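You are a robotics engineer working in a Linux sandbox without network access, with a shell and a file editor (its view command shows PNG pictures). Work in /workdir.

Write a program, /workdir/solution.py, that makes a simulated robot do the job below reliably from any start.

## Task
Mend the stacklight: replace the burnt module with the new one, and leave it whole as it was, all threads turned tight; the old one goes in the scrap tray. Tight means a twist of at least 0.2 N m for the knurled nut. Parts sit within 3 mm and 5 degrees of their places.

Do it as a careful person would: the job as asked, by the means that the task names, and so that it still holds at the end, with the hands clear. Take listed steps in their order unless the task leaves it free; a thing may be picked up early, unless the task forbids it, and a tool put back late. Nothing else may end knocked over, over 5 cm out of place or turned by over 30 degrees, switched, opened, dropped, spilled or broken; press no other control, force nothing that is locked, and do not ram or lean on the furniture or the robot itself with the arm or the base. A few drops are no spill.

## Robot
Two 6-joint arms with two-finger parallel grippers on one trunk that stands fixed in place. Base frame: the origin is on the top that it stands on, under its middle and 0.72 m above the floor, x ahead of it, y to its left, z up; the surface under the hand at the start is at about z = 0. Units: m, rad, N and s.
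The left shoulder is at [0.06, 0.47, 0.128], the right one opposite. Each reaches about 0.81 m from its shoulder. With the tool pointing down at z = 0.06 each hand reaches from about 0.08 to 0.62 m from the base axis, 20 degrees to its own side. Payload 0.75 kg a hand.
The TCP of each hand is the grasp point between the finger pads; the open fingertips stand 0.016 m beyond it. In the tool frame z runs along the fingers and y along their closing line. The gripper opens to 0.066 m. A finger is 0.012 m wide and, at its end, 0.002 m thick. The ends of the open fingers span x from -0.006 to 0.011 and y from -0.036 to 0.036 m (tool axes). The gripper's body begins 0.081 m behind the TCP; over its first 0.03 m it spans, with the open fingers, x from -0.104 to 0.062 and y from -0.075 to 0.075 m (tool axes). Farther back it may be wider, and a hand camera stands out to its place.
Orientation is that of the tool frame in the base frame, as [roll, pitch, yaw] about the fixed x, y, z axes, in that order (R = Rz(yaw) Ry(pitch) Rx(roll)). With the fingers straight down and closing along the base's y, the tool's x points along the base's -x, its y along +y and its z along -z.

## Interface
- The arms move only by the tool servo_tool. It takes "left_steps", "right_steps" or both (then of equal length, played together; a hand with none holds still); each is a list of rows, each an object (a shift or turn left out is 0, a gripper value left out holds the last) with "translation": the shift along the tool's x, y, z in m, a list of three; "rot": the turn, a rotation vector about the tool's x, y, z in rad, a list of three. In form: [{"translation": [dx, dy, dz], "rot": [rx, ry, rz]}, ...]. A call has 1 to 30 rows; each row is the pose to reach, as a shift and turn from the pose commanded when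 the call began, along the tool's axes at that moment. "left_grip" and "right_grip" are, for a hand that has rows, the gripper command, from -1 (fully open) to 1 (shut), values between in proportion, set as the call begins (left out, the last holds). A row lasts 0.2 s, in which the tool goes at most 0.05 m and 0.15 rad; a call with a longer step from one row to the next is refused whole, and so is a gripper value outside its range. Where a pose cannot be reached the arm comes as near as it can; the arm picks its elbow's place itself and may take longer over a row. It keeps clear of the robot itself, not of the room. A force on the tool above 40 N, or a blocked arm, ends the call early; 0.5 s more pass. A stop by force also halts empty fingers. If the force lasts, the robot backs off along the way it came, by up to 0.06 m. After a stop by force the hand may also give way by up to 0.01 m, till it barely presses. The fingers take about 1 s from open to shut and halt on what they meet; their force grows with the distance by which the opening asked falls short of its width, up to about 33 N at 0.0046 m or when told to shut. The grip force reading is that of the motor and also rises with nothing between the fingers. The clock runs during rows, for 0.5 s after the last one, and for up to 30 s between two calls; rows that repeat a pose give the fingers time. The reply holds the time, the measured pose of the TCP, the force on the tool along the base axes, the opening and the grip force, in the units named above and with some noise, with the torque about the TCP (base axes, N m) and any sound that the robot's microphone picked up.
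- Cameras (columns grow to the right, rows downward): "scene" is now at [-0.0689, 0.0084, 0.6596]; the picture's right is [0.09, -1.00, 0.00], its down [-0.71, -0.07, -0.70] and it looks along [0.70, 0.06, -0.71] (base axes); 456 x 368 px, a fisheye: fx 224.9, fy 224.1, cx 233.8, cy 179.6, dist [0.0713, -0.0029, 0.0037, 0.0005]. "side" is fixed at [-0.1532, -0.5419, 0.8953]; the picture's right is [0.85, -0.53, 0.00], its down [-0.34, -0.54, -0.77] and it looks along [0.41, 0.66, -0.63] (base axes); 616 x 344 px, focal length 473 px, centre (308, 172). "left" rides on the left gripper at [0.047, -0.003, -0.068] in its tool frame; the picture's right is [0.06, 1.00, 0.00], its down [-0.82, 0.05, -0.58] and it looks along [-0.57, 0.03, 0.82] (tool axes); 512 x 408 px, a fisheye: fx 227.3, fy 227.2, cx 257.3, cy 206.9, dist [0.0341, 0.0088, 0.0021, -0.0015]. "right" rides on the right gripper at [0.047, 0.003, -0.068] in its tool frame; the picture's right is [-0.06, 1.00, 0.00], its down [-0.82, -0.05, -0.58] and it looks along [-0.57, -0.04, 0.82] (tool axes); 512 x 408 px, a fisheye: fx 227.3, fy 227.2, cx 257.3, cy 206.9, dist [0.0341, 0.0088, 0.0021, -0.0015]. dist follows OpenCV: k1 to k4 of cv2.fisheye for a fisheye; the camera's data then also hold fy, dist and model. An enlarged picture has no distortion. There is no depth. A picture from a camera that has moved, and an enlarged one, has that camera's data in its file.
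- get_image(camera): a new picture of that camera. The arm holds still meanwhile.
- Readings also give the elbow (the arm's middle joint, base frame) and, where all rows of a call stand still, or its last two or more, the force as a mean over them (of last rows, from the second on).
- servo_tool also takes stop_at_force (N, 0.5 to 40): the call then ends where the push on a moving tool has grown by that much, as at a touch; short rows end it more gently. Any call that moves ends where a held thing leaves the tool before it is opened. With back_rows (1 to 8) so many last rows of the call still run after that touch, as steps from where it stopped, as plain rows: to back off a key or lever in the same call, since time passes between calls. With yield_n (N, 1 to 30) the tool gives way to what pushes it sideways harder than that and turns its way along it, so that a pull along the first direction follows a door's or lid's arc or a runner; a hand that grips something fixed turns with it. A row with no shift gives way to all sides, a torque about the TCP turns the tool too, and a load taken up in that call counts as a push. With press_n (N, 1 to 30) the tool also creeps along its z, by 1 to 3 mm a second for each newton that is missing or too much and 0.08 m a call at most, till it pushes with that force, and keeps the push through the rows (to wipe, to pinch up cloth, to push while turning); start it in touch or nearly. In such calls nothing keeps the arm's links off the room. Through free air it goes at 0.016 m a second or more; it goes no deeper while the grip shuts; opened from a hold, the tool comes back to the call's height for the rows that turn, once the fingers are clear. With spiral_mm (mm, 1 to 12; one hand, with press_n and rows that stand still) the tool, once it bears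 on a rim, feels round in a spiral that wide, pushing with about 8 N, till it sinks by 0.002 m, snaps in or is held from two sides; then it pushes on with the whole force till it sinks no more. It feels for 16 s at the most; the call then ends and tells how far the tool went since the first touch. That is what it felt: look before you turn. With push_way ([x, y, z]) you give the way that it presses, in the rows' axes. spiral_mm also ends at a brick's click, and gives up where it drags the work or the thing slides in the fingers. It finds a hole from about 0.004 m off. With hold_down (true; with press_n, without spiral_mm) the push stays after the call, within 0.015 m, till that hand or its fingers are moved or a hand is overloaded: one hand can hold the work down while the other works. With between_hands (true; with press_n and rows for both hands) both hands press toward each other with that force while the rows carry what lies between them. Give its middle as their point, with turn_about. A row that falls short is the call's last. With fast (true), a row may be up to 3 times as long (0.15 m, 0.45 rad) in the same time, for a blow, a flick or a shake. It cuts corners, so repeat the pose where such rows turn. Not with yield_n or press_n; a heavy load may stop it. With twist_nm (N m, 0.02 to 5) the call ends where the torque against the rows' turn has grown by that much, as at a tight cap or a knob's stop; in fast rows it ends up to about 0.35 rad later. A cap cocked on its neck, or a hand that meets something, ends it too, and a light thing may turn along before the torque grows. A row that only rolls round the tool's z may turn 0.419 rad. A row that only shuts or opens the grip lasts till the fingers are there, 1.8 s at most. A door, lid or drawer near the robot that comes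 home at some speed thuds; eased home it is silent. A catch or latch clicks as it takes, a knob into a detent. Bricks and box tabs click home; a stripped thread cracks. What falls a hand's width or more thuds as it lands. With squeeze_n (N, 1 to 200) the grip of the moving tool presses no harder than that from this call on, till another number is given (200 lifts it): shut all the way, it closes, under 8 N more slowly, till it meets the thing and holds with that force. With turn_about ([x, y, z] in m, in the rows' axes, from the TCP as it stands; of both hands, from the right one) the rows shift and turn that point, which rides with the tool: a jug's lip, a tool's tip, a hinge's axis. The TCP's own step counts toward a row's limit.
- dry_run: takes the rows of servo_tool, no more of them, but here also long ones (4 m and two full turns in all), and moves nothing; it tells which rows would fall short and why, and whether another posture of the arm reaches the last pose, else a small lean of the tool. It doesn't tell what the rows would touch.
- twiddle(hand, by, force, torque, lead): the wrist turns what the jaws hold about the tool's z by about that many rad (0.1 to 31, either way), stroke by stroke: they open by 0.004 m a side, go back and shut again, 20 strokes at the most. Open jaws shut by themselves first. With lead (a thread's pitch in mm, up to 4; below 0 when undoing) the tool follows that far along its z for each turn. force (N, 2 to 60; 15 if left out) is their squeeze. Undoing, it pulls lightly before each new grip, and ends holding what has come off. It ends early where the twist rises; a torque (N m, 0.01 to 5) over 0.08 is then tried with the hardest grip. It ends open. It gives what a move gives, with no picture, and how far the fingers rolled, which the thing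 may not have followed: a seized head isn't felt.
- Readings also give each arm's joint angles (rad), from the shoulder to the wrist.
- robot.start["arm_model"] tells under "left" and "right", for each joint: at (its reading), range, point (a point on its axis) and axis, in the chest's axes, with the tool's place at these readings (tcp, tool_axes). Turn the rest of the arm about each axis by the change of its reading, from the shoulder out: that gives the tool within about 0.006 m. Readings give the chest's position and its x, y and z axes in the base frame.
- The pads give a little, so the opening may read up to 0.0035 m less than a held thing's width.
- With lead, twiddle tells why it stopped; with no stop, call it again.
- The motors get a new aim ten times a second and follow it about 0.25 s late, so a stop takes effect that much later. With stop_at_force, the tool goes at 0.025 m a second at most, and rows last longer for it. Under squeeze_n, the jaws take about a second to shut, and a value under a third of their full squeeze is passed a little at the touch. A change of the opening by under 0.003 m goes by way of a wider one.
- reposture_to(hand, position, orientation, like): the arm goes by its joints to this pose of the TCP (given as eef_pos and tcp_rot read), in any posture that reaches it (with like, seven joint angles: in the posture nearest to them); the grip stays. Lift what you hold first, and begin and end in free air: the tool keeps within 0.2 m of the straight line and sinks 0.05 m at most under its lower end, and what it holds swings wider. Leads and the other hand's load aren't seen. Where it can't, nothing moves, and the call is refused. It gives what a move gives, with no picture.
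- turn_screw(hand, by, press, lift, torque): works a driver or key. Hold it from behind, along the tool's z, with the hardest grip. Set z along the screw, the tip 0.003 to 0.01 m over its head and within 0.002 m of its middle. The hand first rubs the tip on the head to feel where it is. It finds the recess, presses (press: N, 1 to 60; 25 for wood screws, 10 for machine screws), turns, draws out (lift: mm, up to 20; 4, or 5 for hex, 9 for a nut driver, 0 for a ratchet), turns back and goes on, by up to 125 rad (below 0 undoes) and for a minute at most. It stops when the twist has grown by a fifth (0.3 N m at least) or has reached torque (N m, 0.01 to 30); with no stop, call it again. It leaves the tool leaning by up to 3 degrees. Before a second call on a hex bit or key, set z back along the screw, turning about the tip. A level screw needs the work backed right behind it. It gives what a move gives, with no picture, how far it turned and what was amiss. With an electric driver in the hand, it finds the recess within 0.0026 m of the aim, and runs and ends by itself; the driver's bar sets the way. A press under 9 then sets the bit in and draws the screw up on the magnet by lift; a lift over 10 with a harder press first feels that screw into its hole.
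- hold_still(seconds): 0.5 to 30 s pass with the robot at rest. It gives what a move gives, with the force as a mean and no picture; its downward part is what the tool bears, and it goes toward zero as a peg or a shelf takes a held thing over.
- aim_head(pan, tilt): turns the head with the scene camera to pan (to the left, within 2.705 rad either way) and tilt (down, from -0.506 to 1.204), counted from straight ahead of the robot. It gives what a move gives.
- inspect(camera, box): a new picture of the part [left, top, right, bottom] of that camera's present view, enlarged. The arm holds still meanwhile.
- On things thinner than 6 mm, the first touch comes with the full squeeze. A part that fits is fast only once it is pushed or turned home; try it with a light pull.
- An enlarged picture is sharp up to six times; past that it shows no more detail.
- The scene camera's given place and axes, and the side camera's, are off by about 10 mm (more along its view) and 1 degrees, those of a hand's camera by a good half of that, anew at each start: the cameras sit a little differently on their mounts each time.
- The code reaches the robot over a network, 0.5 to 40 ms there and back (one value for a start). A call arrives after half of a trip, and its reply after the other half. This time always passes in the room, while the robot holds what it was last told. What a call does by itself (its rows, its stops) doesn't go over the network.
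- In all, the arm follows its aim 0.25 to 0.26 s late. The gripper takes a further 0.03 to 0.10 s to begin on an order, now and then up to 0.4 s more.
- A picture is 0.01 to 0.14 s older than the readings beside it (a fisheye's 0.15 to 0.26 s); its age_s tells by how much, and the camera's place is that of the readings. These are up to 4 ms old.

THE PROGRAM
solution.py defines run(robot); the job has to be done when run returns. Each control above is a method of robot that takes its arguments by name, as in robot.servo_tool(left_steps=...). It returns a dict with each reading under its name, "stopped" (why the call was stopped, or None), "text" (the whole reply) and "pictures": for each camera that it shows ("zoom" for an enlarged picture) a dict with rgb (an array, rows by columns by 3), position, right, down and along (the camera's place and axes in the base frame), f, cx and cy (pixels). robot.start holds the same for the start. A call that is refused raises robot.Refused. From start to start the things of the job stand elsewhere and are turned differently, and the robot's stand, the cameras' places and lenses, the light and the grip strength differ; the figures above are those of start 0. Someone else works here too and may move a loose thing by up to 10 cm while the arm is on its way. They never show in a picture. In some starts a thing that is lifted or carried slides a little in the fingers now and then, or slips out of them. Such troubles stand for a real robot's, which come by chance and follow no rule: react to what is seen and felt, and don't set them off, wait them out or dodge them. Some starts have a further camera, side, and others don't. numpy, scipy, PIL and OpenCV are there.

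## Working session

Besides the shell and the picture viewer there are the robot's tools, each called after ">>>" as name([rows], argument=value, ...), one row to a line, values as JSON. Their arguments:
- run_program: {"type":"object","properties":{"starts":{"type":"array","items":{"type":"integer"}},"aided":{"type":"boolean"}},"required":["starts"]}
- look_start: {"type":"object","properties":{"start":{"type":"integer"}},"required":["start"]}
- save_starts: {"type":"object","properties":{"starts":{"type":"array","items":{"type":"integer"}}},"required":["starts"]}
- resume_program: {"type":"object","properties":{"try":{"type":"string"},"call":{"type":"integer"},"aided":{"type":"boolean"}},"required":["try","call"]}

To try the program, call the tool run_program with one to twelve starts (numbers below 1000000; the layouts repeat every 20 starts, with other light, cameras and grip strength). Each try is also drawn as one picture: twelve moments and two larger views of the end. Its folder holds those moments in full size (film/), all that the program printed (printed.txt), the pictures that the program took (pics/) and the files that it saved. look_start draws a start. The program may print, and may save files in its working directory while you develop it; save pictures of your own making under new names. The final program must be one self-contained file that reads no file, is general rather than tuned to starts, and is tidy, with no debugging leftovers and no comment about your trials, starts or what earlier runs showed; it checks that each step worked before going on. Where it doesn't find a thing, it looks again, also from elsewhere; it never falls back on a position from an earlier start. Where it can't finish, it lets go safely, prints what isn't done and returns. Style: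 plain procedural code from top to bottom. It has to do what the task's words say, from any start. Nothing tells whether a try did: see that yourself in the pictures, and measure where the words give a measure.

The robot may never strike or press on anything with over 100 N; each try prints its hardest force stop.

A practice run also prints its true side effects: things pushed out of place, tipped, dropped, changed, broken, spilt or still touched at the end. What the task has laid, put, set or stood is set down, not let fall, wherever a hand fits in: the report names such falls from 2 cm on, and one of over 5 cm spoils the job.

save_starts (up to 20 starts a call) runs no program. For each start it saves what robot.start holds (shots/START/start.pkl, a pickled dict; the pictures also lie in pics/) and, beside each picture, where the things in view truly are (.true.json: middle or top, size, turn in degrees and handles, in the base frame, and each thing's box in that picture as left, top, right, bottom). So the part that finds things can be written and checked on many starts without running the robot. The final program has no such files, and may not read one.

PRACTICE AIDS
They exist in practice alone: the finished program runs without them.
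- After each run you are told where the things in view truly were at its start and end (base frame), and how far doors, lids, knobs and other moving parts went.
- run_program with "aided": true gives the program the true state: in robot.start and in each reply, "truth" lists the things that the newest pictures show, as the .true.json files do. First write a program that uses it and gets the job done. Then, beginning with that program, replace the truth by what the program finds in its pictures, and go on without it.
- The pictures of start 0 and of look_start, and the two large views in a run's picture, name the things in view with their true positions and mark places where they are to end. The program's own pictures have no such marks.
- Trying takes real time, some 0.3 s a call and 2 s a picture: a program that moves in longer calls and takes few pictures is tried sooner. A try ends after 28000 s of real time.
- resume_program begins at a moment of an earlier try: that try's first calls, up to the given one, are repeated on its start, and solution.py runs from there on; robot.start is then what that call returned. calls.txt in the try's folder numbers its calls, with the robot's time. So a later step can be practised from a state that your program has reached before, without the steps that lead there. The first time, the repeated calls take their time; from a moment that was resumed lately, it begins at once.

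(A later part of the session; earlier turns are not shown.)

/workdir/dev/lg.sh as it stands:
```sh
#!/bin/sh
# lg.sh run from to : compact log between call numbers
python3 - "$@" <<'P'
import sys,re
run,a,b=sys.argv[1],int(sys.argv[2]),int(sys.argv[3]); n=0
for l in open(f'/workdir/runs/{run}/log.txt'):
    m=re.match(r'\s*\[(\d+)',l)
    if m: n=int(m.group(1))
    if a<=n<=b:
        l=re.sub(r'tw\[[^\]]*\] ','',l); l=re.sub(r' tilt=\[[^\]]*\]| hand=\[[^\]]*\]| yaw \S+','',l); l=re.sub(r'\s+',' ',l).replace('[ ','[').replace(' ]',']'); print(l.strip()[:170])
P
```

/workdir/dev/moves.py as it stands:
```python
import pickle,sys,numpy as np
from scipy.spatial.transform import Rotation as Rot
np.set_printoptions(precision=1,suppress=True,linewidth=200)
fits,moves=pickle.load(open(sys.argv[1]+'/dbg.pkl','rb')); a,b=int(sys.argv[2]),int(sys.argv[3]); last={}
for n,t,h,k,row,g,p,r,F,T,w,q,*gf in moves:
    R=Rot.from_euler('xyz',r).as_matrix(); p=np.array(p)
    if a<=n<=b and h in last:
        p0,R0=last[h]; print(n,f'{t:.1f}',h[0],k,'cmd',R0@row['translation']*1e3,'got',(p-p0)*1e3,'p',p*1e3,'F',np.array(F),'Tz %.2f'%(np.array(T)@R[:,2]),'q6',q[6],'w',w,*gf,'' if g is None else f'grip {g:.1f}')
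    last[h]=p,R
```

```bash
cd /workdir && sed -n 860,1280p src.py
```

```text
                return
        shift(job, arm, arm.aim[1] @ [0.012, 0, -0.008])
    raise GiveUp("the hand's camera does not show the stacklight")


def on_rod(job, height):
    """The point of the rod at that height above the bench."""
    return job.nut_home + (height - PARTS["nut"]["top"]) * job.upright[:, 2]


def height_on_rod(job, point):
    return PARTS["nut"]["top"] + (point - job.nut_home) @ job.upright[:, 2]


def over_stack(job):
    """The working hand's pose for looking down on the stacklight."""
    return on_rod(job, 0.256), job.work


def look_on_stack(job, part):
    """Measures the topmost part of the stacklight. Gives how far it is above its seat, or None where it isn't there."""
    for rise in (0, 0.012):
        travel(job, job.worker, above(over_stack(job), rise))
        pose = look_at(job, job.worker, part, [(on_rod(job, part.top + 0.003), job.upright)], (0.005, 0.007), 0.003)
        if pose is not None and height_on_rod(job, pose[0]) > part.top - 0.007:
            part.pose = pose
            return height_on_rod(job, pose[0]) - part.top
    return None


def choose_worker(job):
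    """The arm, heading and least lean with which a hand can work all along the rod."""
    others = tall_things(job)
    others = others[apart(others, job.foot) > 0.04]
    for lean in np.radians([0, 15, 20, 25, 30, 35]):
        for arm in sorted(job.arms.values(), key=lambda arm: apart(arm.shoulder, job.foot)):
            yaw = np.radians(30) * np.round(heading(job.foot - arm.shoulder) / np.radians(30))
            tests = [(job.foot + z * UP, facing(yaw + spin, lean))
                     for z, spin in ((0.28, 0), (0.13, 0), (0.235, -0.9), (0.235, 0.9))]
            if all(room(arm, pose, others) > 0.01 for pose in tests):
                return arm, yaw, lean
    raise GiveUp("the stacklight is out of reach")


def measure_stacklight(job, arm, yaw, lean):
    """Makes this arm the working one, and measures the rod's place and direction with its camera."""
    job.worker, job.lean, job.work, job.upright = arm, lean, facing(yaw, lean), np.eye(3)
    job.nut_home = job.foot + PARTS["nut"]["top"] * UP
    travel(job, arm, (on_rod(job, 0.275), job.work))
    calibrate_camera(job, arm)
    for span, tilt, height in (((0.05, 0.015), 0.05, 0.256), ((0.012, 0.008), 0.003, 0.245), ((0.006,) * 2, 0.003, 0)):
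        measure_rod(job, span, tilt)
        job.work = job.upright @ facing(yaw, lean)
        if height:
            close_in(job, arm, (on_rod(job, height), job.work))
    job.foot = job.nut_home * [1, 1, 0]


def find_stacklight(job):
    """Finds the stacklight from the head, then measures it with the hand that is to work on it."""
    for arm in job.arms.values():
        glide(job, arm, [(arm.home[0] * [1, 1, 0] + arm.aim[0][2] * UP, arm.home[1]), arm.home])
    for pan in (0.1, 0.6, -0.5):
        job.robot.aim_head(pan=pan, tilt=1.0)
        picture = as_picture(job.robot.get_image(camera="scene")["pictures"]["scene"])
        job.foot = spot_stacklight(picture)
        if job.foot is not None:
            break
    else:
        raise GiveUp("the stacklight is nowhere to be seen")
    job.leaflet = leaflet_points(picture)
    for arm in job.arms.values():
        arm.outboard = room_outboard(picture, arm)
    job.robot.aim_head(pan=float(0.6 * heading(job.foot)), tilt=1.05)
    rows, columns = picture.rgb.shape[:2]
    job.scene_box = [columns // 2 - 150, rows // 2 - 150, columns // 2 + 150, rows // 2 + 150]
    seen_at = spot_stacklight(survey(job))
    seen_at = job.foot if seen_at is None else seen_at

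    measure_stacklight(job, *choose_worker(job))
    arm, yaw, lean = choose_worker(job)
    if arm is not job.worker or lean != job.lean:
        measure_stacklight(job, arm, yaw, lean)
    job.scene_error = job.foot - seen_at
    job.leaflet += job.scene_error
    for part in job.parts.values():
        part.pose, part.grasp = (job.foot, np.eye(3)), (arm, lean)


def vantage_pictures(job):
    """Pictures of the bench: from the head, again with the arms aside, then from the empty working hand."""
    yield survey(job)
    clear_the_view(job)
    yield survey(job)
    arm = job.worker
    for spin in (0, 0.8, -0.8):
        pose = (on_rod(job, 0.27), turn(spin * UP) @ job.work)
        if arm.held is None and posture(arm, pose):
            travel(job, arm, pose)
            yield hand_picture(job, arm)
    clear_the_view(job)
    yield survey(job)


# ---------------------------------------------------------------- gripping and setting down

def pad_point(part):
    """The point of the tool frame that lies on a gripped part's axis. The nut's axis is the wrist's own."""
    return np.array([0.0 if part.name == "nut" else 0.002, 0.0, TIP - part.depth / 2])


def grip_pose(part, pose, axes):
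    """The tool pose with these axes at which the fingertips reach the part's grip depth below its top."""
    centre, upright = pose[0], pose[1][:, 2]
    lowest = min(axes @ (np.array([x, 0, TIP]) - pad_point(part)) @ upright for x in TIP_X)
    return centre - (part.depth + lowest) * upright - axes @ pad_point(part), axes


def foot_in_hand(part):
    """The middle of a held part's underside, in the tool frame."""
    centre, axes = part.in_hand
    return centre - part.height * axes[:, 2]


def grip_depth(part):
    """How far the fingertips reach below a held part's top."""
    centre, axes = part.in_hand
    return max((centre - [x, 0, TIP]) @ axes[:, 2] for x in TIP_X)


def holding_pose(part, foot, upright, axes):
    """The tool pose near these axes that has the held part stand along upright with its underside at foot."""
    axes = swing(axes @ part.in_hand[1][:, 2], upright) @ axes
    return foot - axes @ foot_in_hand(part), axes


def ease_off(job, arm):
    """Raises the hand just clear of what it bears on. Fingertips that open or shut on the mat would drag the arm."""
    height = tool_pose(job, arm)[0][2]
    for _ in range(12):
        if tool_pose(job, arm)[0][2] < height + 0.001:
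            shift(job, arm, 0.0015 * UP)


def narrow_fingers(job, arm, part):
    """Opens the fingers no wider than a small part needs, so that they miss what lies beside it."""
    if part.radius < RADIUS:
        set_fingers(job, arm, 2 * part.radius + 0.022)


def reach_down(job, arm, part, point, goal, axis, leeway):
    """Lowers the open fingers around a part. They may touch down within leeway of the goal."""
    if lower(job, arm, point, goal, axis, 0.004):
        position, axes = tool_pose(job, arm)
        if (position + axes @ point - goal)[2] > leeway:
            raise Setback(f"the fingers met something on the way to the {part.name}")
        ease_off(job, arm)


def reach_around(job, arm, part, axes, tilt):
    """From above a part, brings the open fingers down on both sides of it."""
    close_in(job, arm, above(grip_pose(part, part.pose, axes), part.depth + 0.006 + slack(arm)))
    pose = look_at(job, arm, part, [part.pose], (0.01, 0.005), tilt)
    if pose is None:
        raise Setback(f"the {part.name} is no longer under the hand")
    part.pose = pose
    goal = grip_pose(part, pose, axes)[0] + axes @ pad_point(part)
    reach_down(job, arm, part, pad_point(part), goal, pose[1][:, 2], 0.003)


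def take_hold(job, arm, part):
    """Shuts the fingers on the part between them."""
    position, axes = tool_pose(job, arm)
    part.in_hand = ((part.pose[0] - position) @ axes * [1, 0, 1], axes.T @ part.pose[1])
    set_fingers(job, arm, 0)
    if job.reading["stopped"] or not -0.006 < grip_width(job, arm) - 2 * part.radius < 0.003:
        raise Setback(f"the fingers did not close on the {part.name}")
    arm.held, part.doubtful = part, False


def let_go(job, arm, lead, height):
    """Opens the fingers, takes the push off the arm and rises."""
    set_fingers(job, arm, OPENING, lead)
    shift(job, arm, height * UP)


def put_down(job, arm):
    """Lowers the hand straight down until what it holds bears on something, and lets go."""
    lower(job, arm, np.zeros(3), tool_pose(job, arm)[0] * [1, 1, 0], UP, 0.004, 0.3)
    ease_off(job, arm)
    set_fingers(job, arm, min(grip_width(job, arm) + 0.016, OPENING))
    shift(job, arm, 0.07 * UP)
    set_fingers(job, arm, OPENING)


def bench_upright(job, arm, place):
    """The true upright as this arm reads it over a place: its reading error turns with it about the shoulder."""
    if arm is not job.worker:
        return UP
    return turn((heading(place - arm.shoulder) - heading(job.foot - arm.shoulder)) * UP) @ job.upright[:, 2]


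def room_over(job, grasp, place):
    """The room that a grasp (an arm and its hand's lean) has when it comes down on a place of the bench."""
    arm, lean = grasp
    axes, things = facing(heading(place - arm.shoulder), lean), tall_things(job)
    return min(room(arm, (place + z * UP, axes), things) for z in (0.025, 0.12))


def set_down_pose(job, arm, part, place, margin):
    """A tool pose that stands the held part on place and keeps that far from things, or None."""
    things = tall_things(job)
    for spin in (0, 0.5, -0.5, 1.0, -1.0, 1.6, -1.6, 2.2, -2.2, 2.7, -2.7):
        axes = facing(heading(place - arm.shoulder) + spin, part.lean)
        pose = holding_pose(part, place, bench_upright(job, arm, place), axes)
        if min(room(arm, above(pose, z), things) for z in (0, 0.04, 0.08)) > margin:
            return pose
    return None


def stand_on(job, arm, part, place, pose):
    """From above place, lowers the held part until it stands there, and lets go."""
    with suppress(Setback):
        look_in_hand(job, arm)
    upright = bench_upright(job, arm, place)
    pose = holding_pose(part, place, upright, pose[1])
    close_in(job, arm, above(pose, 0.018))
    lead = lower(job, arm, foot_in_hand(part), place - 0.02 * UP, upright, steer=0.3)
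    position, axes = tool_pose(job, arm)
    foot = position + axes @ foot_in_hand(part)
    if not lead or foot[2] > place[2] + 0.014:
        shift(job, arm, 0.06 * UP)
        raise Setback(f"the {part.name} did not come to stand where it should")
    part.place, part.pose, part.gripped = "bench", (foot + part.height * upright, swing(UP, upright)), axes
    let_go(job, arm, lead, 0.07)


def free_places(job, arm, part, picture):
    """Free patches of the mat, best first: near the stacklight and within easy reach of the arms that go there."""
    free = (top_view(picture, colour_masks(picture)["mat"], 0) > 0.5).astype(np.uint8)
    space = CELL * cv2.distanceTransform(cv2.medianBlur(free, 3), cv2.DIST_L2, 5)
    for other in job.parts.values():
        if other.place == "bench":
            space = np.minimum(space, apart(GRID, other.pose[0]) - other.radius)
    farther = np.maximum(apart(GRID, arm.shoulder), apart(GRID, part.grasp[0].shoulder))
    awkward = abs(farther - np.clip(farther, 0.27, 0.48))
    cost = apart(GRID, job.foot) + 0.6 * farther + 2 * awkward - 1.5 * np.minimum(space, 0.075)
    cost[(space < 0.048) | (apart(GRID, job.foot) < 0.11) | (GRID[..., 0] < 0.1) | (farther > 0.62)] = np.inf
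    while np.isfinite(cost.min()):
        place, _ = best_cell(-cost)
        cost[apart(GRID, place) < 0.018] = np.inf
        yield place


def park(job, arm, part):
    """Sets the held part down on a free patch of the mat, where the grasp that it needs next can take it."""
    for margin in (0.03, 0.03, 0.015):
        for place in free_places(job, arm, part, survey(job)):
            pose = room_over(job, part.grasp, place) > margin and set_down_pose(job, arm, part, place, margin)
            if pose and plan_route(job, arm, above(pose, 0.06)) is not None:
                travel(job, arm, above(pose, 0.06))
                stand_on(job, arm, part, place, pose)
                return
        clear_the_view(job)
    raise GiveUp(f"there is no free place for the {part.name}")


def find_tray(job):
    for picture in vantage_pictures(job):
        tray = spot_tray(picture)
        if tray is not None:
            return tray
    raise GiveUp("the scrap tray is nowhere to be seen")


def scrap(job, arm, part):
    """Sets the held part down in the tray, or parks it for another grasp where this one has no room there."""
    tray = find_tray(job)
    grasps = [(other, lean) for other in job.arms.values() for lean in np.radians([0, 15, 25])]
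    part.grasp = max(grasps, key=lambda grasp: min(room_over(job, grasp, tray), 0.035) - 0.01 * grasp[1])
    best = room_over(job, part.grasp, tray)
    if best < 0.008:
        raise GiveUp("the scrap tray is out of reach")
    pose = set_down_pose(job, arm, part, tray, min(0.02, 0.6 * best))
    if pose is None:
        park(job, arm, part)
        return
    travel(job, arm, above(pose, 0.075))
    picture = survey(job)
    if top_view(picture, colour_masks(picture)["mat"], 0.02)[apart(GRID, tray) < 0.045].mean() > 0.03:
        clear_the_view(job)
        raise Setback("the scrap tray has been moved")
    stand_on(job, arm, part, tray, pose)
    clear_the_view(job)
    if apart(find_tray(job), part.pose[0]) < 0.035:
        part.place = "tray"


def plan_pick(job, part, picture):
    """The arm and tool axes for picking a part off the bench, and their lean; best first."""
    things = tall_things(job)
    centre = part.pose[0]
    clutter = 1 - top_view(picture, colour_masks(picture)["mat"], 0)
    shadow = unit((centre - picture.position) * [1, 1, 0]) * 0.3 * part.height
    clutter[apart(GRID, centre + shadow) < part.radius + 0.012] = 0
    clutter = mean_around(clutter, 0, 0.012)
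    options = []
    for arm in job.arms.values():
        outward = heading(centre - arm.shoulder)
        for lean in {part.grasp[1], *np.radians([0, 15, -15, 25, -25, 35, -35])}:
            direct = arm is part.grasp[0] and lean == part.grasp[1]
            for spin in np.radians(np.arange(-150, 151, 15)):
                axes = swing(UP, bench_upright(job, arm, centre)) @ facing(outward + spin, lean)
                pose = grip_pose(part, part.pose, axes)
                gap = min(room(arm, above(pose, z), things) for z in (0, 0.035, 0.07))
                if gap < 0.006:
                    continue
                tips = [centre + side * (OPENING / 2 + 0.008) * axes[:, 1] for side in (-1, 1)]
                cells = np.round((np.array(tips) - GRID[0, 0])[:, :2] / CELL).astype(int)
                crowd = clutter[tuple(np.clip(cells, 0, np.array(clutter.shape) - 1).T)].max()
                twist = abs(spin) if part.gripped is None else np.linalg.norm(turn_vector(axes @ part.gripped.T))
                cost = (0 if direct else 1 + 0.3 * (arm is not part.grasp[0]) + abs(lean)) + 0.15 * twist
                options.append((cost + 0.8 * crowd + 90 * max(0.028 - gap, 0), arm, axes, lean))
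    return [option[1:] for option in sorted(options, key=lambda option: option[0])]


def hover_over(job, part, picture):
    """Brings a hand above where a part is thought to stand and measures it. Gives that arm and its axes, or None."""
    for span in ((0.03, 0.012), (0.012, 0.01)):
        for arm, axes, lean in plan_pick(job, part, picture)[:12]:
            pose = above(grip_pose(part, part.pose, axes), part.depth + 0.05)
            if plan_route(job, arm, pose) is not None:
                break
        else:
            return None
        guess = (part.pose[0], swing(UP, bench_upright(job, arm, part.pose[0])))
        travel(job, arm, pose)
        calibrate_camera(job, arm)
        found = look_at(job, arm, part, [guess], span, 0.03, loose=True)
        if found is None:
            return None
        part.pose, part.lean = found, lean
        grip = grip_pose(part, found, axes)
        if not is_standing(found) or min(room(arm, above(grip, z), tall_things(job)) for z in (0, 0.03)) > 0.015:
            break
    return arm, axes


def find_on_bench(job, part):
    """Looks for a loose part until a hand hovers over it. Gives that arm and its axes, or None."""
    last_seen = part.pose
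    for picture in vantage_pictures(job):
        part.pose = last_seen
        places = spot_part(job, picture, part)
        if part.place != "unknown" and not any(apart(place, last_seen[0]) < 0.025 for place in places[:1]):
            places.insert(0, last_seen[0])
        part.place = "unknown"
        for place in places:
            part.pose = (place, np.eye(3))
            hover = hover_over(job, part, picture)
            if hover:
                return hover
    part.pose = last_seen
    return None


def pick_up(job, part):
    """Lifts a part off the bench, unless it turns out to have fallen over or to sit on the stacklight."""
    hover = find_on_bench(job, part)
    if hover is None:
        check_seat(job, part)
        if part.place == "unknown":
            raise GiveUp(f"the {part.name} is nowhere to be found within reach")
    elif is_standing(part.pose):
        arm, axes = hover
        narrow_fingers(job, arm, part)
        reach_around(job, arm, part, axes, 0.03)
        take_hold(job, arm, part)
        part.place = "hand"
        shift(job, arm, 0.06 * UP)
    else:
        part.place = "fallen"


# ---------------------------------------------------------------- standing a fallen part up

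def body_middle(part, pose):
    """The middle of a part's widest body."""
    return pose[0] - part.bodies[0][1] / 2 * pose[1][:, 2]


def resting_height(part, pose):
    return part.radius if abs(pose[1][2, 2]) < 0.5 else part.bodies[0][1] / 2


def rest_on_bench(job, arm, part):
    """Slides a fallen part's measured pose along the camera's sight to about the height at which it must rest."""
    position, axes = tool_pose(job, arm)
    middle = body_middle(part, part.pose)
    sight = middle - position - axes @ arm.mount[0]
    excess = middle[2] - resting_height(part, part.pose)
    part.pose = (part.pose[0] - (excess - np.clip(excess, -0.003, 0.003)) * sight / sight[2], part.pose[1])


def pinch_pose(part, pose, axes):
    """The tool pose with these axes that has a fallen part's widest body between the fingertips."""
    below = min(0.011, resting_height(part, pose) - 0.002) - np.ptp(TIP_X) / 2 * abs(axes[2, 0])
    return body_middle(part, pose) - axes @ [np.mean(TIP_X), 0, TIP + below / axes[2, 2]], axes


def low_things(picture, part):
    """Points on whatever is not bare mat around a part, taken to be as high as the tray."""
    clutter = cv2.medianBlur((top_view(picture, colour_masks(picture)["mat"], 0.01) < 0.5).astype(np.uint8), 5)
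    distance = apart(GRID, part.pose[0])
    points = GRID[::4, ::4][((clutter > 0) & (distance > 1.6 * part.radius + 0.025) & (distance < 0.22))[::4, ::4]]
    return np.vstack([points + 0.015 * UP, points + 0.035 * UP])


def pinches(job, part, pose, lean, things, margin):
    """The ways to pinch a fallen part with the wrist leaning over its top face, best first: (arm, yaw, tool pose)."""
    top = pose[1][:, 2]
```

```bash
cd /workdir && sed -n 1280,1690p src.py
```

```text
    top = pose[1][:, 2]
    if top[2] < -0.5:
        skews = range(0, 360, 30)
    elif part.name == "nut":
        skews = (0,) if lean else (0, -25, 25)
    else:
        skews = (0, 180)
    options = []
    for arm, skew, roll in product(job.arms.values(), np.radians(skews), (0, np.pi)):
        yaw = heading(top) + skew
        grip = pinch_pose(part, pose, facing(yaw + np.pi, lean) @ turn(roll * UP))
        gap = min(room(arm, above(grip, z), things) for z in (0, 0.04, 0.08))
        if gap > margin:
            cost = apart(pose[0], arm.shoulder) + 0.03 * abs(posture(arm, grip).roll) - 10 * min(gap, 0.025)
            options.append((cost + (0 if lean else 0.4 * abs(np.sin(skew))), arm, yaw, grip))
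    return [option[1:] for option in sorted(options, key=lambda option: option[0])]


def plan_landings(job, part, pinch, tip, picture, things):
    """Free places, each with a tool pose over it that has turned the pinched part by the angle tip towards standing.

    Where the part will not stand yet, it is laid so that it can be turned further.
    """
    arm, yaw, grip = pinch
    lying, middle = part.pose, body_middle(part, part.pose)
    tipping = turn(tip * np.cross(level(yaw), UP))
    for place in free_places(job, arm, part, picture):
        for spin in np.radians([0, 30, -30, 60, -60, 90, -90, 120, -120, 150, -150, 180]):
            change = turn(spin * UP) @ tipping
            pose, left = ((place + 0.013 * UP + change @ (p - middle), change @ axes) for p, axes in (grip, lying))
            if (min(room(arm, above(pose, z), things) for z in (0, 0.04, 0.08)) > 0.015
                    and (is_standing(left) or pinches(job, part, left, TIPPING_LEAN, things, 0.025))):
                yield place, pose


def move_fallen(job, part, pinch, landings):
    """Pinches a fallen part, carries it to the first of the landings that it has a way to, and lets go."""
    arm, _, (_, axes) = pinch
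    travel(job, arm, above(pinch[2], 0.065))
    calibrate_camera(job, arm)
    for span in ((0.016, 0.008), (0.006, 0.005)):
        pose = look_at(job, arm, part, [part.pose], span, 0.08)
        if pose is None:
            raise Setback(f"the {part.name} is no longer under the hand")
        part.pose = pose
        rest_on_bench(job, arm, part)
        grip = pinch_pose(part, part.pose, axes)
        close_in(job, arm, above(grip, part.radius + 0.017))
    narrow_fingers(job, arm, part)
    reach_down(job, arm, part, np.zeros(3), grip[0], UP, 0.006)
    take_hold(job, arm, part)
    shift(job, arm, 0.08 * UP)
    for place, landing in islice(landings, 12):
        if plan_route(job, arm, above(landing, 0.06)) is not None:
            break
    travel(job, arm, above(landing, 0.06))
    close_in(job, arm, above(landing, 0.03))
    put_down(job, arm)
    part.place, part.pose, part.gripped = "tipped", (place + part.height * UP, np.eye(3)), None


def tip_over(job, part):
    """Turns a fallen part towards standing. Moves it elsewhere where there is no room for that, or after a failure."""
    clear_the_view(job)
    picture = survey(job)
    part.pose = above(part.pose, resting_height(part, part.pose) - body_middle(part, part.pose)[2])
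    things = np.vstack([tall_things(job), low_things(picture, part)])
    ways = [(TIPPING_LEAN, 2 * TIPPING_LEAN)] + [(share * TIPPING_LEAN, 0) for share in (0, -0.5, 0.5, -1, 1)]
    for lean, tip in np.roll(ways, -part.failures, axis=0):
        for pinch in pinches(job, part, part.pose, lean, things if lean else tall_things(job), 0.008)[:6]:
            landings = plan_landings(job, part, pinch, tip, picture, things)
            first = next(landings, None)
            if first and plan_route(job, pinch[0], above(pinch[2], 0.065)) is not None:
                part.failures += 1
                move_fallen(job, part, pinch, chain([first], landings))
                part.failures = 0
                return
    raise GiveUp(f"the {part.name} has fallen over where no hand can turn it")


# ---------------------------------------------------------------- work on the stacklight

def reach_on_stack(job, part):
    """Puts the working hand's open fingers around the topmost part of the stacklight."""
    if look_on_stack(job, part) is None:
        raise Setback(f"the {part.name} does not show on top of the stacklight")
    reach_around(job, job.worker, part, job.work, 0.003)


def held_foot(job, part):
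    """Where the middle of the held part's underside is."""
    position, axes = tool_pose(job, job.worker)
    return position + axes @ foot_in_hand(part)


def draw_off(job, part):
    """Draws the held part up off the rod."""
    part.place, part.lean = "rod", job.lean
    shift(job, job.worker, on_rod(job, ROD_TOP + 0.025) - held_foot(job, part), 0.015)
    part.place = "hand"
    look_in_hand(job, job.worker)


def take_off(job, part):
    reach_on_stack(job, part)
    take_hold(job, job.worker, part)
    look_in_hand(job, job.worker)
    if not part.depth - 0.004 < grip_depth(part) < part.height - 0.0012:
        raise Setback(f"the fingers hold the {part.name} too high or too low")
    job.seats.setdefault(part.top, part.pose[0] - part.height * job.upright[:, 2])
    draw_off(job, part)


def feel_down(job):
    """Presses lightly down the rod and feels round until the held part slips past what it has caught on.

    The robot moves the aim along by itself here, and leaves it a little below the tool.
    """
    arm = job.worker
    if play(job, arm, [arm.aim] * 3, press_n=6, spiral_mm=4, push_way=(-job.upright[:, 2] @ arm.aim[1]).tolist()):
        arm.aim = (tool_pose(job, arm)[0] - slack(arm) * job.upright[:, 2], arm.aim[1])


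def enter_rod(job, part):
    """Lowers the held part until the rod's end is well inside its hole."""
    arm, upright = job.worker, job.upright[:, 2]
    travel(job, arm, holding_pose(part, on_rod(job, ROD_TOP + 0.025), upright, job.work))
    look_in_hand(job, arm)
    close_in(job, arm, holding_pose(part, on_rod(job, ROD_TOP + 0.011), upright, job.work))
    part.place = "rod"
    if lower(job, arm, foot_in_hand(part), on_rod(job, ROD_TOP - 0.007), upright, 0.002):
        feel_down(job)
    if height_on_rod(job, held_foot(job, part)) > ROD_TOP - 0.004:
        raise Setback(f"the {part.name} does not go on to the rod")


def thread_on(job, part):
    """Slides the held part down the rod until it rests on the one below, or on the thread, and lets go."""
    arm, upright = job.worker, job.upright[:, 2]
    seat = on_rod(job, THREAD_START) if part.name == "nut" else job.seats[part.top]
    enter_rod(job, part)
    way = seat + 0.012 * upright - held_foot(job, part)
    if way[2] < -0.005:
        play(job, arm, between(arm.aim, (arm.aim[0] + way, arm.aim[1]), np.linspace(0, 1, 9)[1:]), stop_at_force=15)
    lead = lower(job, arm, foot_in_hand(part), seat - 0.008 * upright, upright, 0.002, 0.0)
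    if (held_foot(job, part) - seat) @ upright > 0.0035:
        feel_down(job)
        lead = slack(arm)
    if (held_foot(job, part) - seat) @ upright > 0.0055:
        raise Setback(f"the {part.name} sticks on the rod")
    part.place = "stack"
    let_go(job, arm, lead, over_stack(job)[0][2] - tool_pose(job, arm)[0][2] + 0.003)
    check_seat(job, part)


def check_seat(job, part):
    """Looks whether a part sits on the stacklight, and takes it off again where it hangs too high."""
    gap = look_on_stack(job, part)
    part.place = "unknown" if gap is None else "stack"
    if gap is not None and gap > 0.0045 and part.name != "nut":
        take_off(job, part)


def stroke_span(job):
    """From which angle to which the working hand can turn about the rod, anticlockwise from its working pose."""
    others = tall_things(job)
    others = others[apart(others, job.foot) > 0.04]
    nut, limits = job.parts["nut"], []
    for way in (-0.1, 0.1):
        angle = 0.0
        while abs(angle) < 3:
            axes = turn((angle + way) * job.upright[:, 2]) @ job.work
            pose = grip_pose(nut, (on_rod(job, nut.top + 0.011), job.upright), axes)
            if room(job.worker, pose, others) < 0.015 or room(job.worker, above(pose, -0.011), others) < 0.015:
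                break
            angle += way
        limits.append(angle)
    return limits


def spin_hand(job, angle, follow=False, step=None, **options):
    """Turns the working hand anticlockwise about the rod, following the thread if asked. False where it was stopped."""
    arm, nut = job.worker, job.parts["nut"]
    position, axes = arm.aim
    axis = job.upright[:, 2] if job.lean else -axes[:, 2]
    count = max(int(np.ceil(abs(angle) / min(step or 1, 0.14 if job.lean else 0.4))), 1)
    poses = []
    for turned in angle * np.arange(1, count + 1) / count:
        new = turn(turned * axis) @ axes
        poses.append((position + (axes - new) @ pad_point(nut) + follow * turned * PITCH / (2 * np.pi) * axis, new))
    return play(job, arm, poses, **options)


def hand_angle(job, span):
    """How far the working hand stands turned anticlockwise from its working pose."""
    closing, home = job.worker.aim[1][:, 1], job.work[:, 1]
    angle = np.arctan2(np.cross(home, closing) @ job.upright[:, 2], home @ closing)
    middle = np.mean(span)
    return middle + (angle - middle + np.pi) % (2 * np.pi) - np.pi


def regrip_nut(job, span, angle):
    """Lets go of the nut, turns the hand to that angle, centres it on the nut and grips again."""
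    arm, nut = job.worker, job.parts["nut"]
    set_fingers(job, arm, 0.046 if job.lean else 0.038)
    spin_hand(job, angle - hand_angle(job, span))
    pose = look_at(job, arm, nut, [(nut.pose[0], job.upright)], (0.005, 0.004), 0.003)
    if pose is None:
        raise Setback("the nut does not show between the fingers")
    nut.pose = pose
    position, axes = tool_pose(job, arm)
    off = grip_pose(nut, pose, axes)[0] - position
    if np.linalg.norm(off) > 0.0012:
        shift(job, arm, 0.8 * off)
    take_hold(job, arm, nut)


def nut_comes_off(job):
    """Tries the gripped nut with a light pull."""
    arm, upright = job.worker, job.upright[:, 2]
    before, pulled = tool_pose(job, arm)[0], 0.0
    while pulled < 0.005 + slack(arm) and upthrust(job, arm) > -16:
        shift(job, arm, 0.0025 * upright)
        pulled += 0.0025
        if (tool_pose(job, arm)[0] - before) @ upright > 0.0035:
            return True
    shift(job, arm, -pulled * upright)
    return False


def unscrew(job):
    """Undoes the nut stroke by stroke and lifts it off."""
    nut, span = job.parts["nut"], stroke_span(job)
    reach_on_stack(job, nut)
    while job.undone < 14 * 2 * np.pi:
        regrip_nut(job, span, span[0])
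        spin_hand(job, span[1] - span[0], follow=True)
        job.undone += span[1] - span[0]
        if job.undone > 5.5 * 2 * np.pi and nut_comes_off(job):
            job.undone = 5.5 * 2 * np.pi
            draw_off(job, nut)
            spin_hand(job, -hand_angle(job, span))
            return
    raise GiveUp("the nut does not come off")


def wrist_twist(job):
    """The torque that the wrist gives clockwise about the fingers."""
    return float(-np.array(job.reading[job.worker.name + "_torque"]) @ tool_pose(job, job.worker)[1][:, 2])


def tightening_stroke(job, span, friction, twists):
    """Turns the gripped nut clockwise through the span, in small steps once it resists. True when it is tight."""
    angle = FINE_TURN
    while hand_angle(job, span) > span[0] + FINE_TURN:
        stop = dict(twist_nm=0.1) if angle > FINE_TURN else {}
        whole = spin_hand(job, -angle, follow=True, step=0.15, **stop)
        twists.append(wrist_twist(job) - friction)
        if twists[-1] > TIGHT or sum(twist > FIRM for twist in twists) >= 10:
            return True
        angle = min(2.0, hand_angle(job, span) - span[0]) if whole and twists[-1] < 0.07 else FINE_TURN
    return False


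def screw_tight(job):
    """Runs the nut down stroke by stroke and turns it tight. Takes it off again where it binds before it is home."""
    arm, nut, span = job.worker, job.parts["nut"], stroke_span(job)
    reach_on_stack(job, nut)
    idle, twists = [], []
    for _ in range(4):
        spin_hand(job, -FINE_TURN)
        idle.append(wrist_twist(job))
    for _ in range(int(16 * 2 * np.pi / (span[1] - span[0]))):
        regrip_nut(job, span, span[1])
        if tightening_stroke(job, span, np.median(idle), twists):
            break
    else:
        raise GiveUp("the nut does not come tight")
    set_fingers(job, arm, 0.046)
    spin_hand(job, -hand_angle(job, span))
    let_go(job, arm, 0, 0.04)
    gap = look_on_stack(job, nut)
    if gap is None:
        raise Setback("the nut does not show on top of the stacklight")
    if gap > 0.003:
        unscrew(job)
    else:
        nut.place, job.twist = "tight", max(twists)


# ---------------------------------------------------------------- the job

def holder(job, part):
    """The arm that truly has this part between its fingers, or None."""
    return next((arm for arm in job.arms.values() if arm.held is part and has_hold(job, arm)), None)


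def free_hands(job):
    """Opens both hands and raises them clear of the stacklight and the bench."""
    for arm in job.arms.values():
        if grip_width(job, arm) < OPENING - 0.004:
            if arm.aim[0][2] < 0.04:
                ease_off(job, arm)
            set_fingers(job, arm, OPENING)
        height = over_stack(job)[0][2] if apart(arm.aim[0], job.foot) < 0.03 else 0.09
        if arm.aim[0][2] < height:
            shift(job, arm, (height - arm.aim[0][2]) * UP)


def regain_footing(job, part):
    """After a setback: gets the part in work firmly in hand and off the rod, or lets go and finds out where it is."""
    arm = holder(job, part)
    if arm and part.place == "rod":
        draw_off(job, part)
    if arm and part.place == "hand":
        part.doubtful = True
        if apart(arm.aim[0], job.foot) > 0.03 and arm.aim[0][2] < 0.07:
            shift(job, arm, 0.05 * UP)
        return
    if arm and part.place == "fallen":
        put_down(job, arm)
    lost_at = next((arm.aim[0] for arm in job.arms.values() if arm.held is part), part.pose[0])
    free_hands(job)
    part.pose, part.place = (lost_at * [1, 1, 0] + part.height * UP, np.eye(3)), "unknown"
    if apart(lost_at, job.foot) < 0.05:
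        check_seat(job, part)
    if part.place == "unknown":
        clear_the_view(job)


def next_move(job, part, goal):
    """Does the one thing that brings a part nearer to its goal."""
    arm = holder(job, part)
    if part.place == "stack" and goal == "tight":
        screw_tight(job)
    elif part.place == "stack" and part.name == "nut":
        unscrew(job)
    elif part.place == "stack":
        take_off(job, part)
    elif part.place == "fallen":
        tip_over(job, part)
    elif arm is None:
        pick_up(job, part)
    elif goal == "tray":
        scrap(job, arm, part)
    elif goal != "bench" and arm is job.worker and part.lean == job.lean and not part.doubtful:
        thread_on(job, part)
    else:
        park(job, arm, part)


def bring(job, part, goal):
    """Takes a part from wherever it is to the goal: "bench", "tray", "stack" or, for the nut, "tight"."""
    trouble = None
    for _ in range(50):
        try:
            if trouble:
                regain_footing(job, part)
                trouble = None
            if part.place == goal:
                return
            next_move(job, part, goal)
        except (Setback, job.robot.Refused) as setback:
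            print(f"Setback: {setback}.")
            trouble = setback
    raise GiveUp(str(trouble or f"the {part.name} does not get to its place"))


def withdraw(job):
    """Sets down what a hand still holds, on a free place if there is one, and takes the hands away."""
    for part in job.parts.values():
        arm = holder(job, part)
        if arm and part.place == "hand":
            with suppress(GiveUp, Setback):
                park(job, arm, part)
        if holder(job, part) and part.place != "stack":
            with suppress(Setback):
                put_down(job, arm)
    with suppress(Setback):
        free_hands(job)
        clear_the_view(job)


def run(robot):
    parts = {name: Record(name=name, place="unknown" if name == "new module" else "stack", pose=None, in_hand=None,
                          gripped=None, grasp=None, lean=0.0, doubtful=False, failures=0, **shape)
             for name, shape in PARTS.items()}
    job = Record(robot=robot, reading=robot.start, parts=parts, seats={}, undone=0.0, scene_error=np.zeros(3),
                 arms={hand: describe_arm(robot.start, hand) for hand in HANDS})
    steps = [(name, "bench") for name in ("nut", "cover", "buzzer", "red module")] + [("burnt module", "tray")]
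    steps += [(name, "stack") for name in ("new module", "red module", "buzzer", "cover")] + [("nut", "tight")]
    try:
        find_stacklight(job)
    except (GiveUp, Setback, robot.Refused) as trouble:
        print(f"Stopped: {trouble}. Nothing of the job is done.")
        return
    try:
        while steps:
            bring(job, parts[steps[0][0]], steps[0][1])
            steps.pop(0)
        print(f"The stacklight is mended. Its nut is turned to {job.twist:.2f} N m.")
    except GiveUp as trouble:
        print(f"Stopped: {trouble}. Not done: {'; '.join(TO_DO[goal].format(name) for name, goal in steps)}.")
    withdraw(job)
```

```bash
cd /workdir && dev/lg.sh 049_start8166 325 380 | cut -c1-260; python3 dev/moves.py runs/049_start8166 340 364 | cut -c1-200; cat runs/049_start8166/printed.txt | tail
```

```text
[326] look new module q=1.00 d=[3.1 2. 0.2] true [0.142, 0.102, 0.016] tilt 0 err [-10.7 -5.5 0.8]
[327-333] lower f0=4.3 lead=0.0 off=[-0.1 0. 0.3] F=[0.9, -2.2, 5.3]
[335] t=392.0 thread_on new module
[338] look new module q=0.91 d=[-0.4 1.6 3.] true [0.263, 0.145, 0.259] tilt 1 err [-6.7 -3.1 0.8]
[340-346] lower f0=4.2 lead=0.0 off=[0.5 0.1 0.2] F=[7.4, -10.3, 4.8]
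[348-356] lower f0=4.6 lead=1.4 off=[0.8 2.3 11.6] F=[0.9, 0.6, 10.4]
[356] t=415.5 feel_down
[357] t=432.3 STOP None ['the left tool went since the first touch: [-0.0009, 0.0017, -0.0021]']
[359] t=436.0 STOP None ['heard: thud']
[362] look new module q=0.92 d=[0. 0.3 -4.5] true [0.267, 0.141, 0.118] tilt 0 err [-11.7 -12.3 0.4]
[362] t=437.9 pick_up red module
[366] look red module q=0.99 d=[-1.9 -2. 0.9] true [0.17, -0.003, 0.016] tilt 0 err [-11.7 -5.8 1.]
[369] look red module q=0.99 d=[2.9 1.4 0.9] true [0.17, -0.003, 0.016] tilt 0 err [-8.8 -4.3 1.9]
[370-378] lower f0=2.9 lead=0.0 off=[-0.3 0.6 -0.9] F=[-0.8, -1.2, 4.6]
[380] t=458.3 thread_on red module
340 400.4 l 1 cmd [-1.3  2.5 -2.2] got [-0.7  1.5 -7.1] p [263.1 132.6 258.8] F [ 4.2 -7.1  4.6] Tz -0.02 q6 -0.038 w 0.0512 32.4 
341 401.1 l 1 cmd [-0.7  0.6 -2. ] got [ 0.4  0.7 -4.4] p [263.5 133.3 254.4] F [ 6.2 -9.3  5.4] Tz -0.02 q6 -0.04 w 0.0512 32.6 
342 401.8 l 1 cmd [-1.1 -0.3 -2. ] got [-0.1 -0.3 -1.3] p [263.4 133.  253.1] F [ 6.4 -8.   5.6] Tz 0.01 q6 -0.04 w 0.0512 32.7 
343 402.6 l 1 cmd [-1.  -0.1 -2. ] got [-0.2  0.4 -4.3] p [263.2 133.4 248.8] F [  7.3 -10.4   5.4] Tz 0.04 q6 -0.04 w 0.0512 33.2 
344 403.3 l 1 cmd [-0.9 -0.7 -1.9] got [-0.8 -0.7 -2.1] p [262.4 132.7 246.7] F [  7.3 -10.3   4.8] Tz 0.03 q6 -0.04 w 0.0512 32.7 
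345 404.0 l 1 cmd [-0.4 -0.3 -2. ] got [-0.2  0.1 -0.7] p [262.2 132.8 246. ] F [  7.8 -10.    5.3] Tz -0.01 q6 -0.038 w 0.0512 32.9 
346 404.7 l 1 cmd [-0.3 -0.4 -2. ] got [ 0.2 -0.4 -2.9] p [262.4 132.4 243.1] F [  7.4 -10.3   4.8] Tz 0.02 q6 -0.038 w 0.0512 33.2 
347 409.1 l 8 cmd [ -0.9  -0.3 -95.5] got [ -1.4   0.  -87.2] p [261.  132.4 155.9] F [0.8 0.  4.6] Tz 0.01 q6 -0.049 w 0.0512 32.9 
348 409.8 l 1 cmd [-0.1 -0.1 -2. ] got [ 0.  -0.2 -2.4] p [261.  132.2 153.5] F [0.7 0.1 5.5] Tz -0.00 q6 -0.049 w 0.0512 32.8 
349 410.5 l 1 cmd [-0.1 -0.1 -2. ] got [ 0.1  0.2 -1.9] p [261.1 132.4 151.6] F [1.6 0.1 5. ] Tz 0.01 q6 -0.049 w 0.0512 32.7 
350 411.2 l 1 cmd [-0.1 -0.1 -2. ] got [ 0.1  0.2 -1.8] p [261.2 132.6 149.8] F [1.  0.4 5.2] Tz 0.01 q6 -0.051 w 0.0512 32.7 
351 412.0 l 1 cmd [-0.1 -0.1 -2. ] got [ 0.1 -0.1 -1.9] p [261.3 132.5 147.9] F [0.7 0.1 5.6] Tz 0.00 q6 -0.051 w 0.0512 32.4 
352 412.7 l 1 cmd [-0.1 -0.1 -2. ] got [-0.1 -0.2 -2.1] p [261.2 132.3 145.8] F [ 1.  -1.3  5.1] Tz 0.02 q6 -0.051 w 0.0512 32.3 
353 413.4 l 1 cmd [-0.1 -0.1 -2. ] got [-0.1  0.  -1.6] p [261.1 132.3 144.2] F [0.1 0.2 5.4] Tz -0.02 q6 -0.052 w 0.0512 33.1 
354 414.1 l 1 cmd [-0.1 -0.1 -2. ] got [ 0.   0.1 -2.6] p [261.1 132.4 141.6] F [0.4 0.1 4.5] Tz 0.00 q6 -0.052 w 0.0512 33.2 
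355 414.8 l 1 cmd [-0.  -0.1 -2. ] got [ 0.2  0.  -1.7] p [261.3 132.4 139.9] F [ 0.9 -1.2  5.3] Tz 0.03 q6 -0.052 w 0.0512 32.8 
356 415.5 l 1 cmd [-0.  -0.1 -2. ] got [ 0.   0.1 -0.6] p [261.3 132.5 139.3] F [ 0.9  0.6 10.4] Tz 0.04 q6 -0.052 w 0.0512 33.0 
357 432.3 l 3 cmd [0. 0. 0.] got [-1.1  1.4 -2.1] p [260.2 133.9 137.2] F [11.  -6.7 12.8] Tz 0.13 q6 -0.086 w 0.0512 33.0 
358 433.5 l 1 cmd [-0.2  0.1  6.3] got [-6.9  0.  -0.8] p [253.3 133.9 136.4] F [ 6.9 -3.5  2.6] Tz 0.08 q6 -0.077 w 0.066 0.0 grip -1.0
359 436.0 l 10 cmd [ -2.    1.3 123.3] got [ -8.   -2.  113.1] p [245.3 131.9 249.5] F [-0.6  2.5 -5.8] Tz 0.04 q6 -0.042 w 0.066 0.1 
360 436.8 l 1 cmd [-0.1  4.2 -2.9] got [-0.2  0.7  0. ] p [245.1 132.6 249.5] F [  7.  -11.8   4.9] Tz -0.05 q6 -0.051 w 0.066 0.0 
364 443.2 l 13 cmd [-104.7 -139.3 -160.3] got [-103.7 -138.6 -150. ] p [141.4  -6.   99.5] F [ 0.2 -1.3  4.5] Tz 0.03 q6 -0.033 w 0.066 0.1 
<628> The stacklight is mended. Its nut is turned to 0.38 N m.
<630> END t 761.1 calls 630
```

```bash
cd /workdir && grep -h -i "thud" runs/0[34]*/log.txt | cut -c1-200 | head -30; grep -l -i "thud" runs/0[34]*/log.txt; echo; grep -h "passed its limit" runs/0[34]*/log.txt | cut -c1-200 | head -30; grep -l "passed its limit" runs/0[34]*/log.txt
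```

```text
   [150] t=254.2 STOP stopped in row 9 (right hand): the held thing left the tool; the commanded pose is now the measured one ['heard: thud']
   [359] t=436.0 STOP None ['heard: thud']
runs/038_start49/log.txt
runs/049_start8166/log.txt

   [376] t=472.5 STOP stopped in row 16 (left hand): the force on the tool passed its limit at 48 N (the readings are from after the stop); the commanded pose is now the measured one []
   [149] t=784.9 STOP stopped in row 1 (left hand): the force on the tool passed its limit at 50 N (the readings are from after the stop); the commanded pose is now the measured one []
   [189] t=871.8 STOP stopped in row 1 (left hand): the force on the tool passed its limit at 53 N (the readings are from after the stop); the commanded pose is now the measured one []
   [228] t=959.6 STOP stopped in row 1 (left hand): the force on the tool passed its limit at 53 N (the readings are from after the stop); the commanded pose is now the measured one []
   [268] t=1043.6 STOP stopped in row 1 (left hand): the force on the tool passed its limit at 48 N (the readings are from after the stop); the commanded pose is now the measured one []
   [83] t=659.1 STOP stopped in row 1 (left hand): the force on the tool passed its limit at 64 N (the readings are from after the stop); the commanded pose is now the measured one []
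   [223] t=255.9 STOP stopped in row 13 (left hand): the force on the tool passed its limit at 50 N (the readings are from after the stop); the commanded pose is now the measured one []
runs/030_start19/log.txt
runs/036_start35/log.txt
runs/037_start35/log.txt
runs/049_start107/log.txt
```

```bash
cd /workdir && cat dev/moves.py; ls runs | wc -l; ls runs | tail -50 | tr '\n' ' '; grep -c "feel_down" runs/0[34]*/log.txt | grep -v ":0"
```

```text
import pickle,sys,numpy as np
from scipy.spatial.transform import Rotation as Rot
np.set_printoptions(precision=1,suppress=True,linewidth=200)
fits,moves=pickle.load(open(sys.argv[1]+'/dbg.pkl','rb')); a,b=int(sys.argv[2]),int(sys.argv[3]); last={}
for n,t,h,k,row,g,p,r,F,T,w,q,*gf in moves:
    R=Rot.from_euler('xyz',r).as_matrix(); p=np.array(p)
    if a<=n<=b and h in last:
        p0,R0=last[h]; print(n,f'{t:.1f}',h[0],k,'cmd',R0@row['translation']*1e3,'got',(p-p0)*1e3,'p',p*1e3,'F',np.array(F),'Tz %.2f'%(np.array(T)@R[:,2]),'q6',q[6],'w',w,*gf,'' if g is None else f'grip {g:.1f}')
    last[h]=p,R
134
042_start48 042_start49 042_start53 042_start55 042_start59 042_start61 043_start49 043_start59 044_start100 044_start101 044_start102 044_start103 044_start104 044_start105 044_start106 044_start107 044_start108 044_start109 045_start110 045_start111 045_start112 045_start113 045_start114 045_start115 045_start116 045_start117 045_start118 045_start119 046_start10208 046_start11229 046_start2040 046_start3061 046_start4082 046_start5103 046_start6124 046_start7145 046_start8166 046_start9187 047_start11229 047_start8166 048_start104 048_start11229 048_start249 048_start29 048_start69 048_start89 049_start107 049_start29 049_start69 049_start8166 runs/030_start14/log.txt:1
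runs/030_start19/log.txt:1
runs/031_start23/log.txt:1
runs/031_start25/log.txt:1
runs/042_start42/log.txt:1
runs/042_start55/log.txt:1
runs/042_start61/log.txt:1
runs/048_start89/log.txt:1
runs/049_start8166/log.txt:2
```

```bash
cd /workdir && cat dev/debug.py; sed -n 1,5p runs/046_start11229/calls.txt; ls runs/046_start11229
```

```text
# ================= development wrapper (not part of the final program)
import pickle as _pk, time as _time, traceback as _tb
np.set_printoptions(precision=4, suppress=True, linewidth=200)
_D = Record(job=None, fits=[], n=0, truth={}, moves=[], last=None, all=[])
import builtins as _bi
_LOG = open('log.txt', 'w')
def print(*a, **k):
    _bi.print(*a, **k, file=_LOG, flush=True)
    t = ' '.join(map(str, a))
    if not t.startswith((' ', '[', 'tw[')): _bi.print(f'<{_D.n}>', t)
_NAMES = {'nut': 'knurled nut', 'cover': 'stacklight cover', 'buzzer': 'buzzer module'}
def _t():
    return round(_D.job.reading['t'], 1) if _D.job else 0
class _Rob:
    def __init__(s, r): s.r = r; s.start = r.start; s.Refused = r.Refused
    def __getattr__(s, n):
        f = getattr(s.r, n)
        def g(**k):
            _D.n += 1
            r = f(**k)
            for t in r.get('truth', []) or []:
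                _D.truth[t['name']] = t
            if n == 'servo_tool':
                h = 'left' if 'left_steps' in k else 'right'
                extra = [l for l in r['text'].split('\n') if l and not l.startswith(('left_', 'right_', 'chest', 'head', 't:', 'stop', 'left joints', 'right joints'))]
                if r['stopped'] or extra: print(f'   [{_D.n}] t={r["t"]} STOP', r['stopped'], extra)
                _D.moves.append((_D.n, r['t'], h, len(k[h + '_steps']), k[h + '_steps'][-1], k.get(h + '_grip'), r[h + '_eef_pos'], r[h + '_tcp_rot'], r[h + '_force'], r[h + '_torque'], r[h + '_grip_width'], r[h + '_joint angles'], r[h + '_grasp_force']))
            return r
        return g
_fit0 = fit_outline
def fit_outline(picture, outline, *a):
    out = _fit0(picture, outline, *a)
    (c, R), q = out
    _D.last = (picture, c, R, q, pixels(picture, c + outline((picture.position - c) @ R)[0] @ R.T))
    _D.all.append(_D.last)
    return out
def _keep(tag, extra):
    picture, c, R, q, uv = _D.last
    d = {k: v for k, v in vars(picture).items() if k not in ('tones', 'rgb')}
    _D.fits.append(dict(n=_D.n, tag=tag, png=cv2.imencode('.png', picture.rgb)[1], pic=d, c=c, R=R, q=q, uv=uv, **extra))
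_look0 = look_at
def look_at(job, arm, part, guesses, span, tilt, **k):
    _D.all = []
    r = _look0(job, arm, part, guesses, span, tilt, **k); guess = guesses[0]; more_rings = ()
    _D.last = next((x for x in _D.all if r and x[1] is r[0]), _D.all[0])
    if len(_D.all) > 1: print('   attitudes', [round(x[3], 2) for x in _D.all], 'axis', _D.last[2][:, 2].round(2))
    picture, c, R, q, uv = _D.last
    t = _D.truth.get(_NAMES.get(part.name, part.name)); s = ''
    if t and 'centre' in t:
        s = f"true {t['centre']} yaw {t['yaw']} tilt {t['tilt']} err {((c - t['centre'] - R[:, 2] * part.height / 2) * 1e3).round(1)}"
    p, A = picture.tool
    print(f'   [{_D.n}] look {part.name} q={q:.2f}{'' if r else ' REJECT'} d={((c - guess[0]) * 1e3).round(1)} tilt={np.degrees(R[:2, 2]).round(1)} hand={((c - p) @ A * 1e3).round(1)} {s}')
    _keep(part.name, dict(guess=guess, span=span, tilt=tilt, more=more_rings, truth=t, held=arm.held is not None))
    return r
_up0 = measure_upright
def measure_upright(job, arm):
    r = _up0(job, arm); print('   upright', r is not None and np.degrees(r[:2, 2]).round(2), round(_D.last[3], 2)); _keep('flange', {}); return r
_cal0 = calibrate_camera
def calibrate_camera(job, arm):
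    if arm.camera_error is not None: return
    _cal0(job, arm); print('   camera', arm.name, (arm.camera_error * 1e3).round(1), round(_D.last[3], 2)); _keep('fingers', {})
_lower0 = lower
def lower(job, arm, point, goal, axis, *a, **k):
    n = _D.n; f0 = upthrust(job, arm); r = _lower0(job, arm, point, goal, axis, *a, **k); p, A = tool_pose(job, arm)
    print(f'   [{n + 1}-{_D.n}] lower f0={f0} lead={r * 1e3:.1f} off={((p + A @ point - goal) * 1e3).round(1)} F={job.reading[arm.name + "_force"]}')
    return r
def _wrap(name):
    f = globals()[name]
    def g(job, *a, **k):
        _D.job = job
        print(f'[{_D.n}] t={_t()} {name}', *[x.name for x in a if hasattr(x, 'name')], *[x for x in a if isinstance(x, str)])
        r = f(job, *a, **k)
        if name in ('choose_worker',): print('   ->', r[0].name, np.degrees(r[1:]))
        if name in ('stroke_span', 'nut_comes_off'): print('   ->', r)
        if name == 'find_stacklight': print('   -> scene_error', job.scene_error, 'nut', job.nut_home)
        return r
    globals()[name] = g
for _n in ('find_stacklight', 'choose_worker', 'unscrew', 'stroke_span', 'nut_comes_off', 'take_off', 'park', 'scrap', 'pick_up', 'thread_on', 'screw_tight', 'regain_footing', 'feel_down', 'tip_over', 'move_fallen', 'put_down'):
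    if _n in globals(): _wrap(_n)
_tw0 = wrist_twist
def wrist_twist(job):
    r = _tw0(job); print(f'tw[{job.reading[job.worker.name + "_joint angles"][6]:.2f}:{r:.2f}]', end=' '); return r
_run0 = run
def run(robot):
    try:
        _run0(_Rob(robot))
    except Exception:
        print(_tb.format_exc()[-1500:])
    finally:
        if _D.job: _D.job.robot = None; _D.job.reading = dict(_D.job.reading); _pk.dump(_D.job, open('job.pkl', 'wb'))
        _pk.dump((_D.fits, _D.moves), open('dbg.pkl', 'wb'))
        print('END t', _t(), 'calls', _D.n)
1 1.0 s servo_tool
2 1.9 s servo_tool
3 3.3 s aim_head
4 3.4 s get_image
5 4.8 s aim_head
calls.txt
film
film.png
pics
printed.txt
solution.py
```

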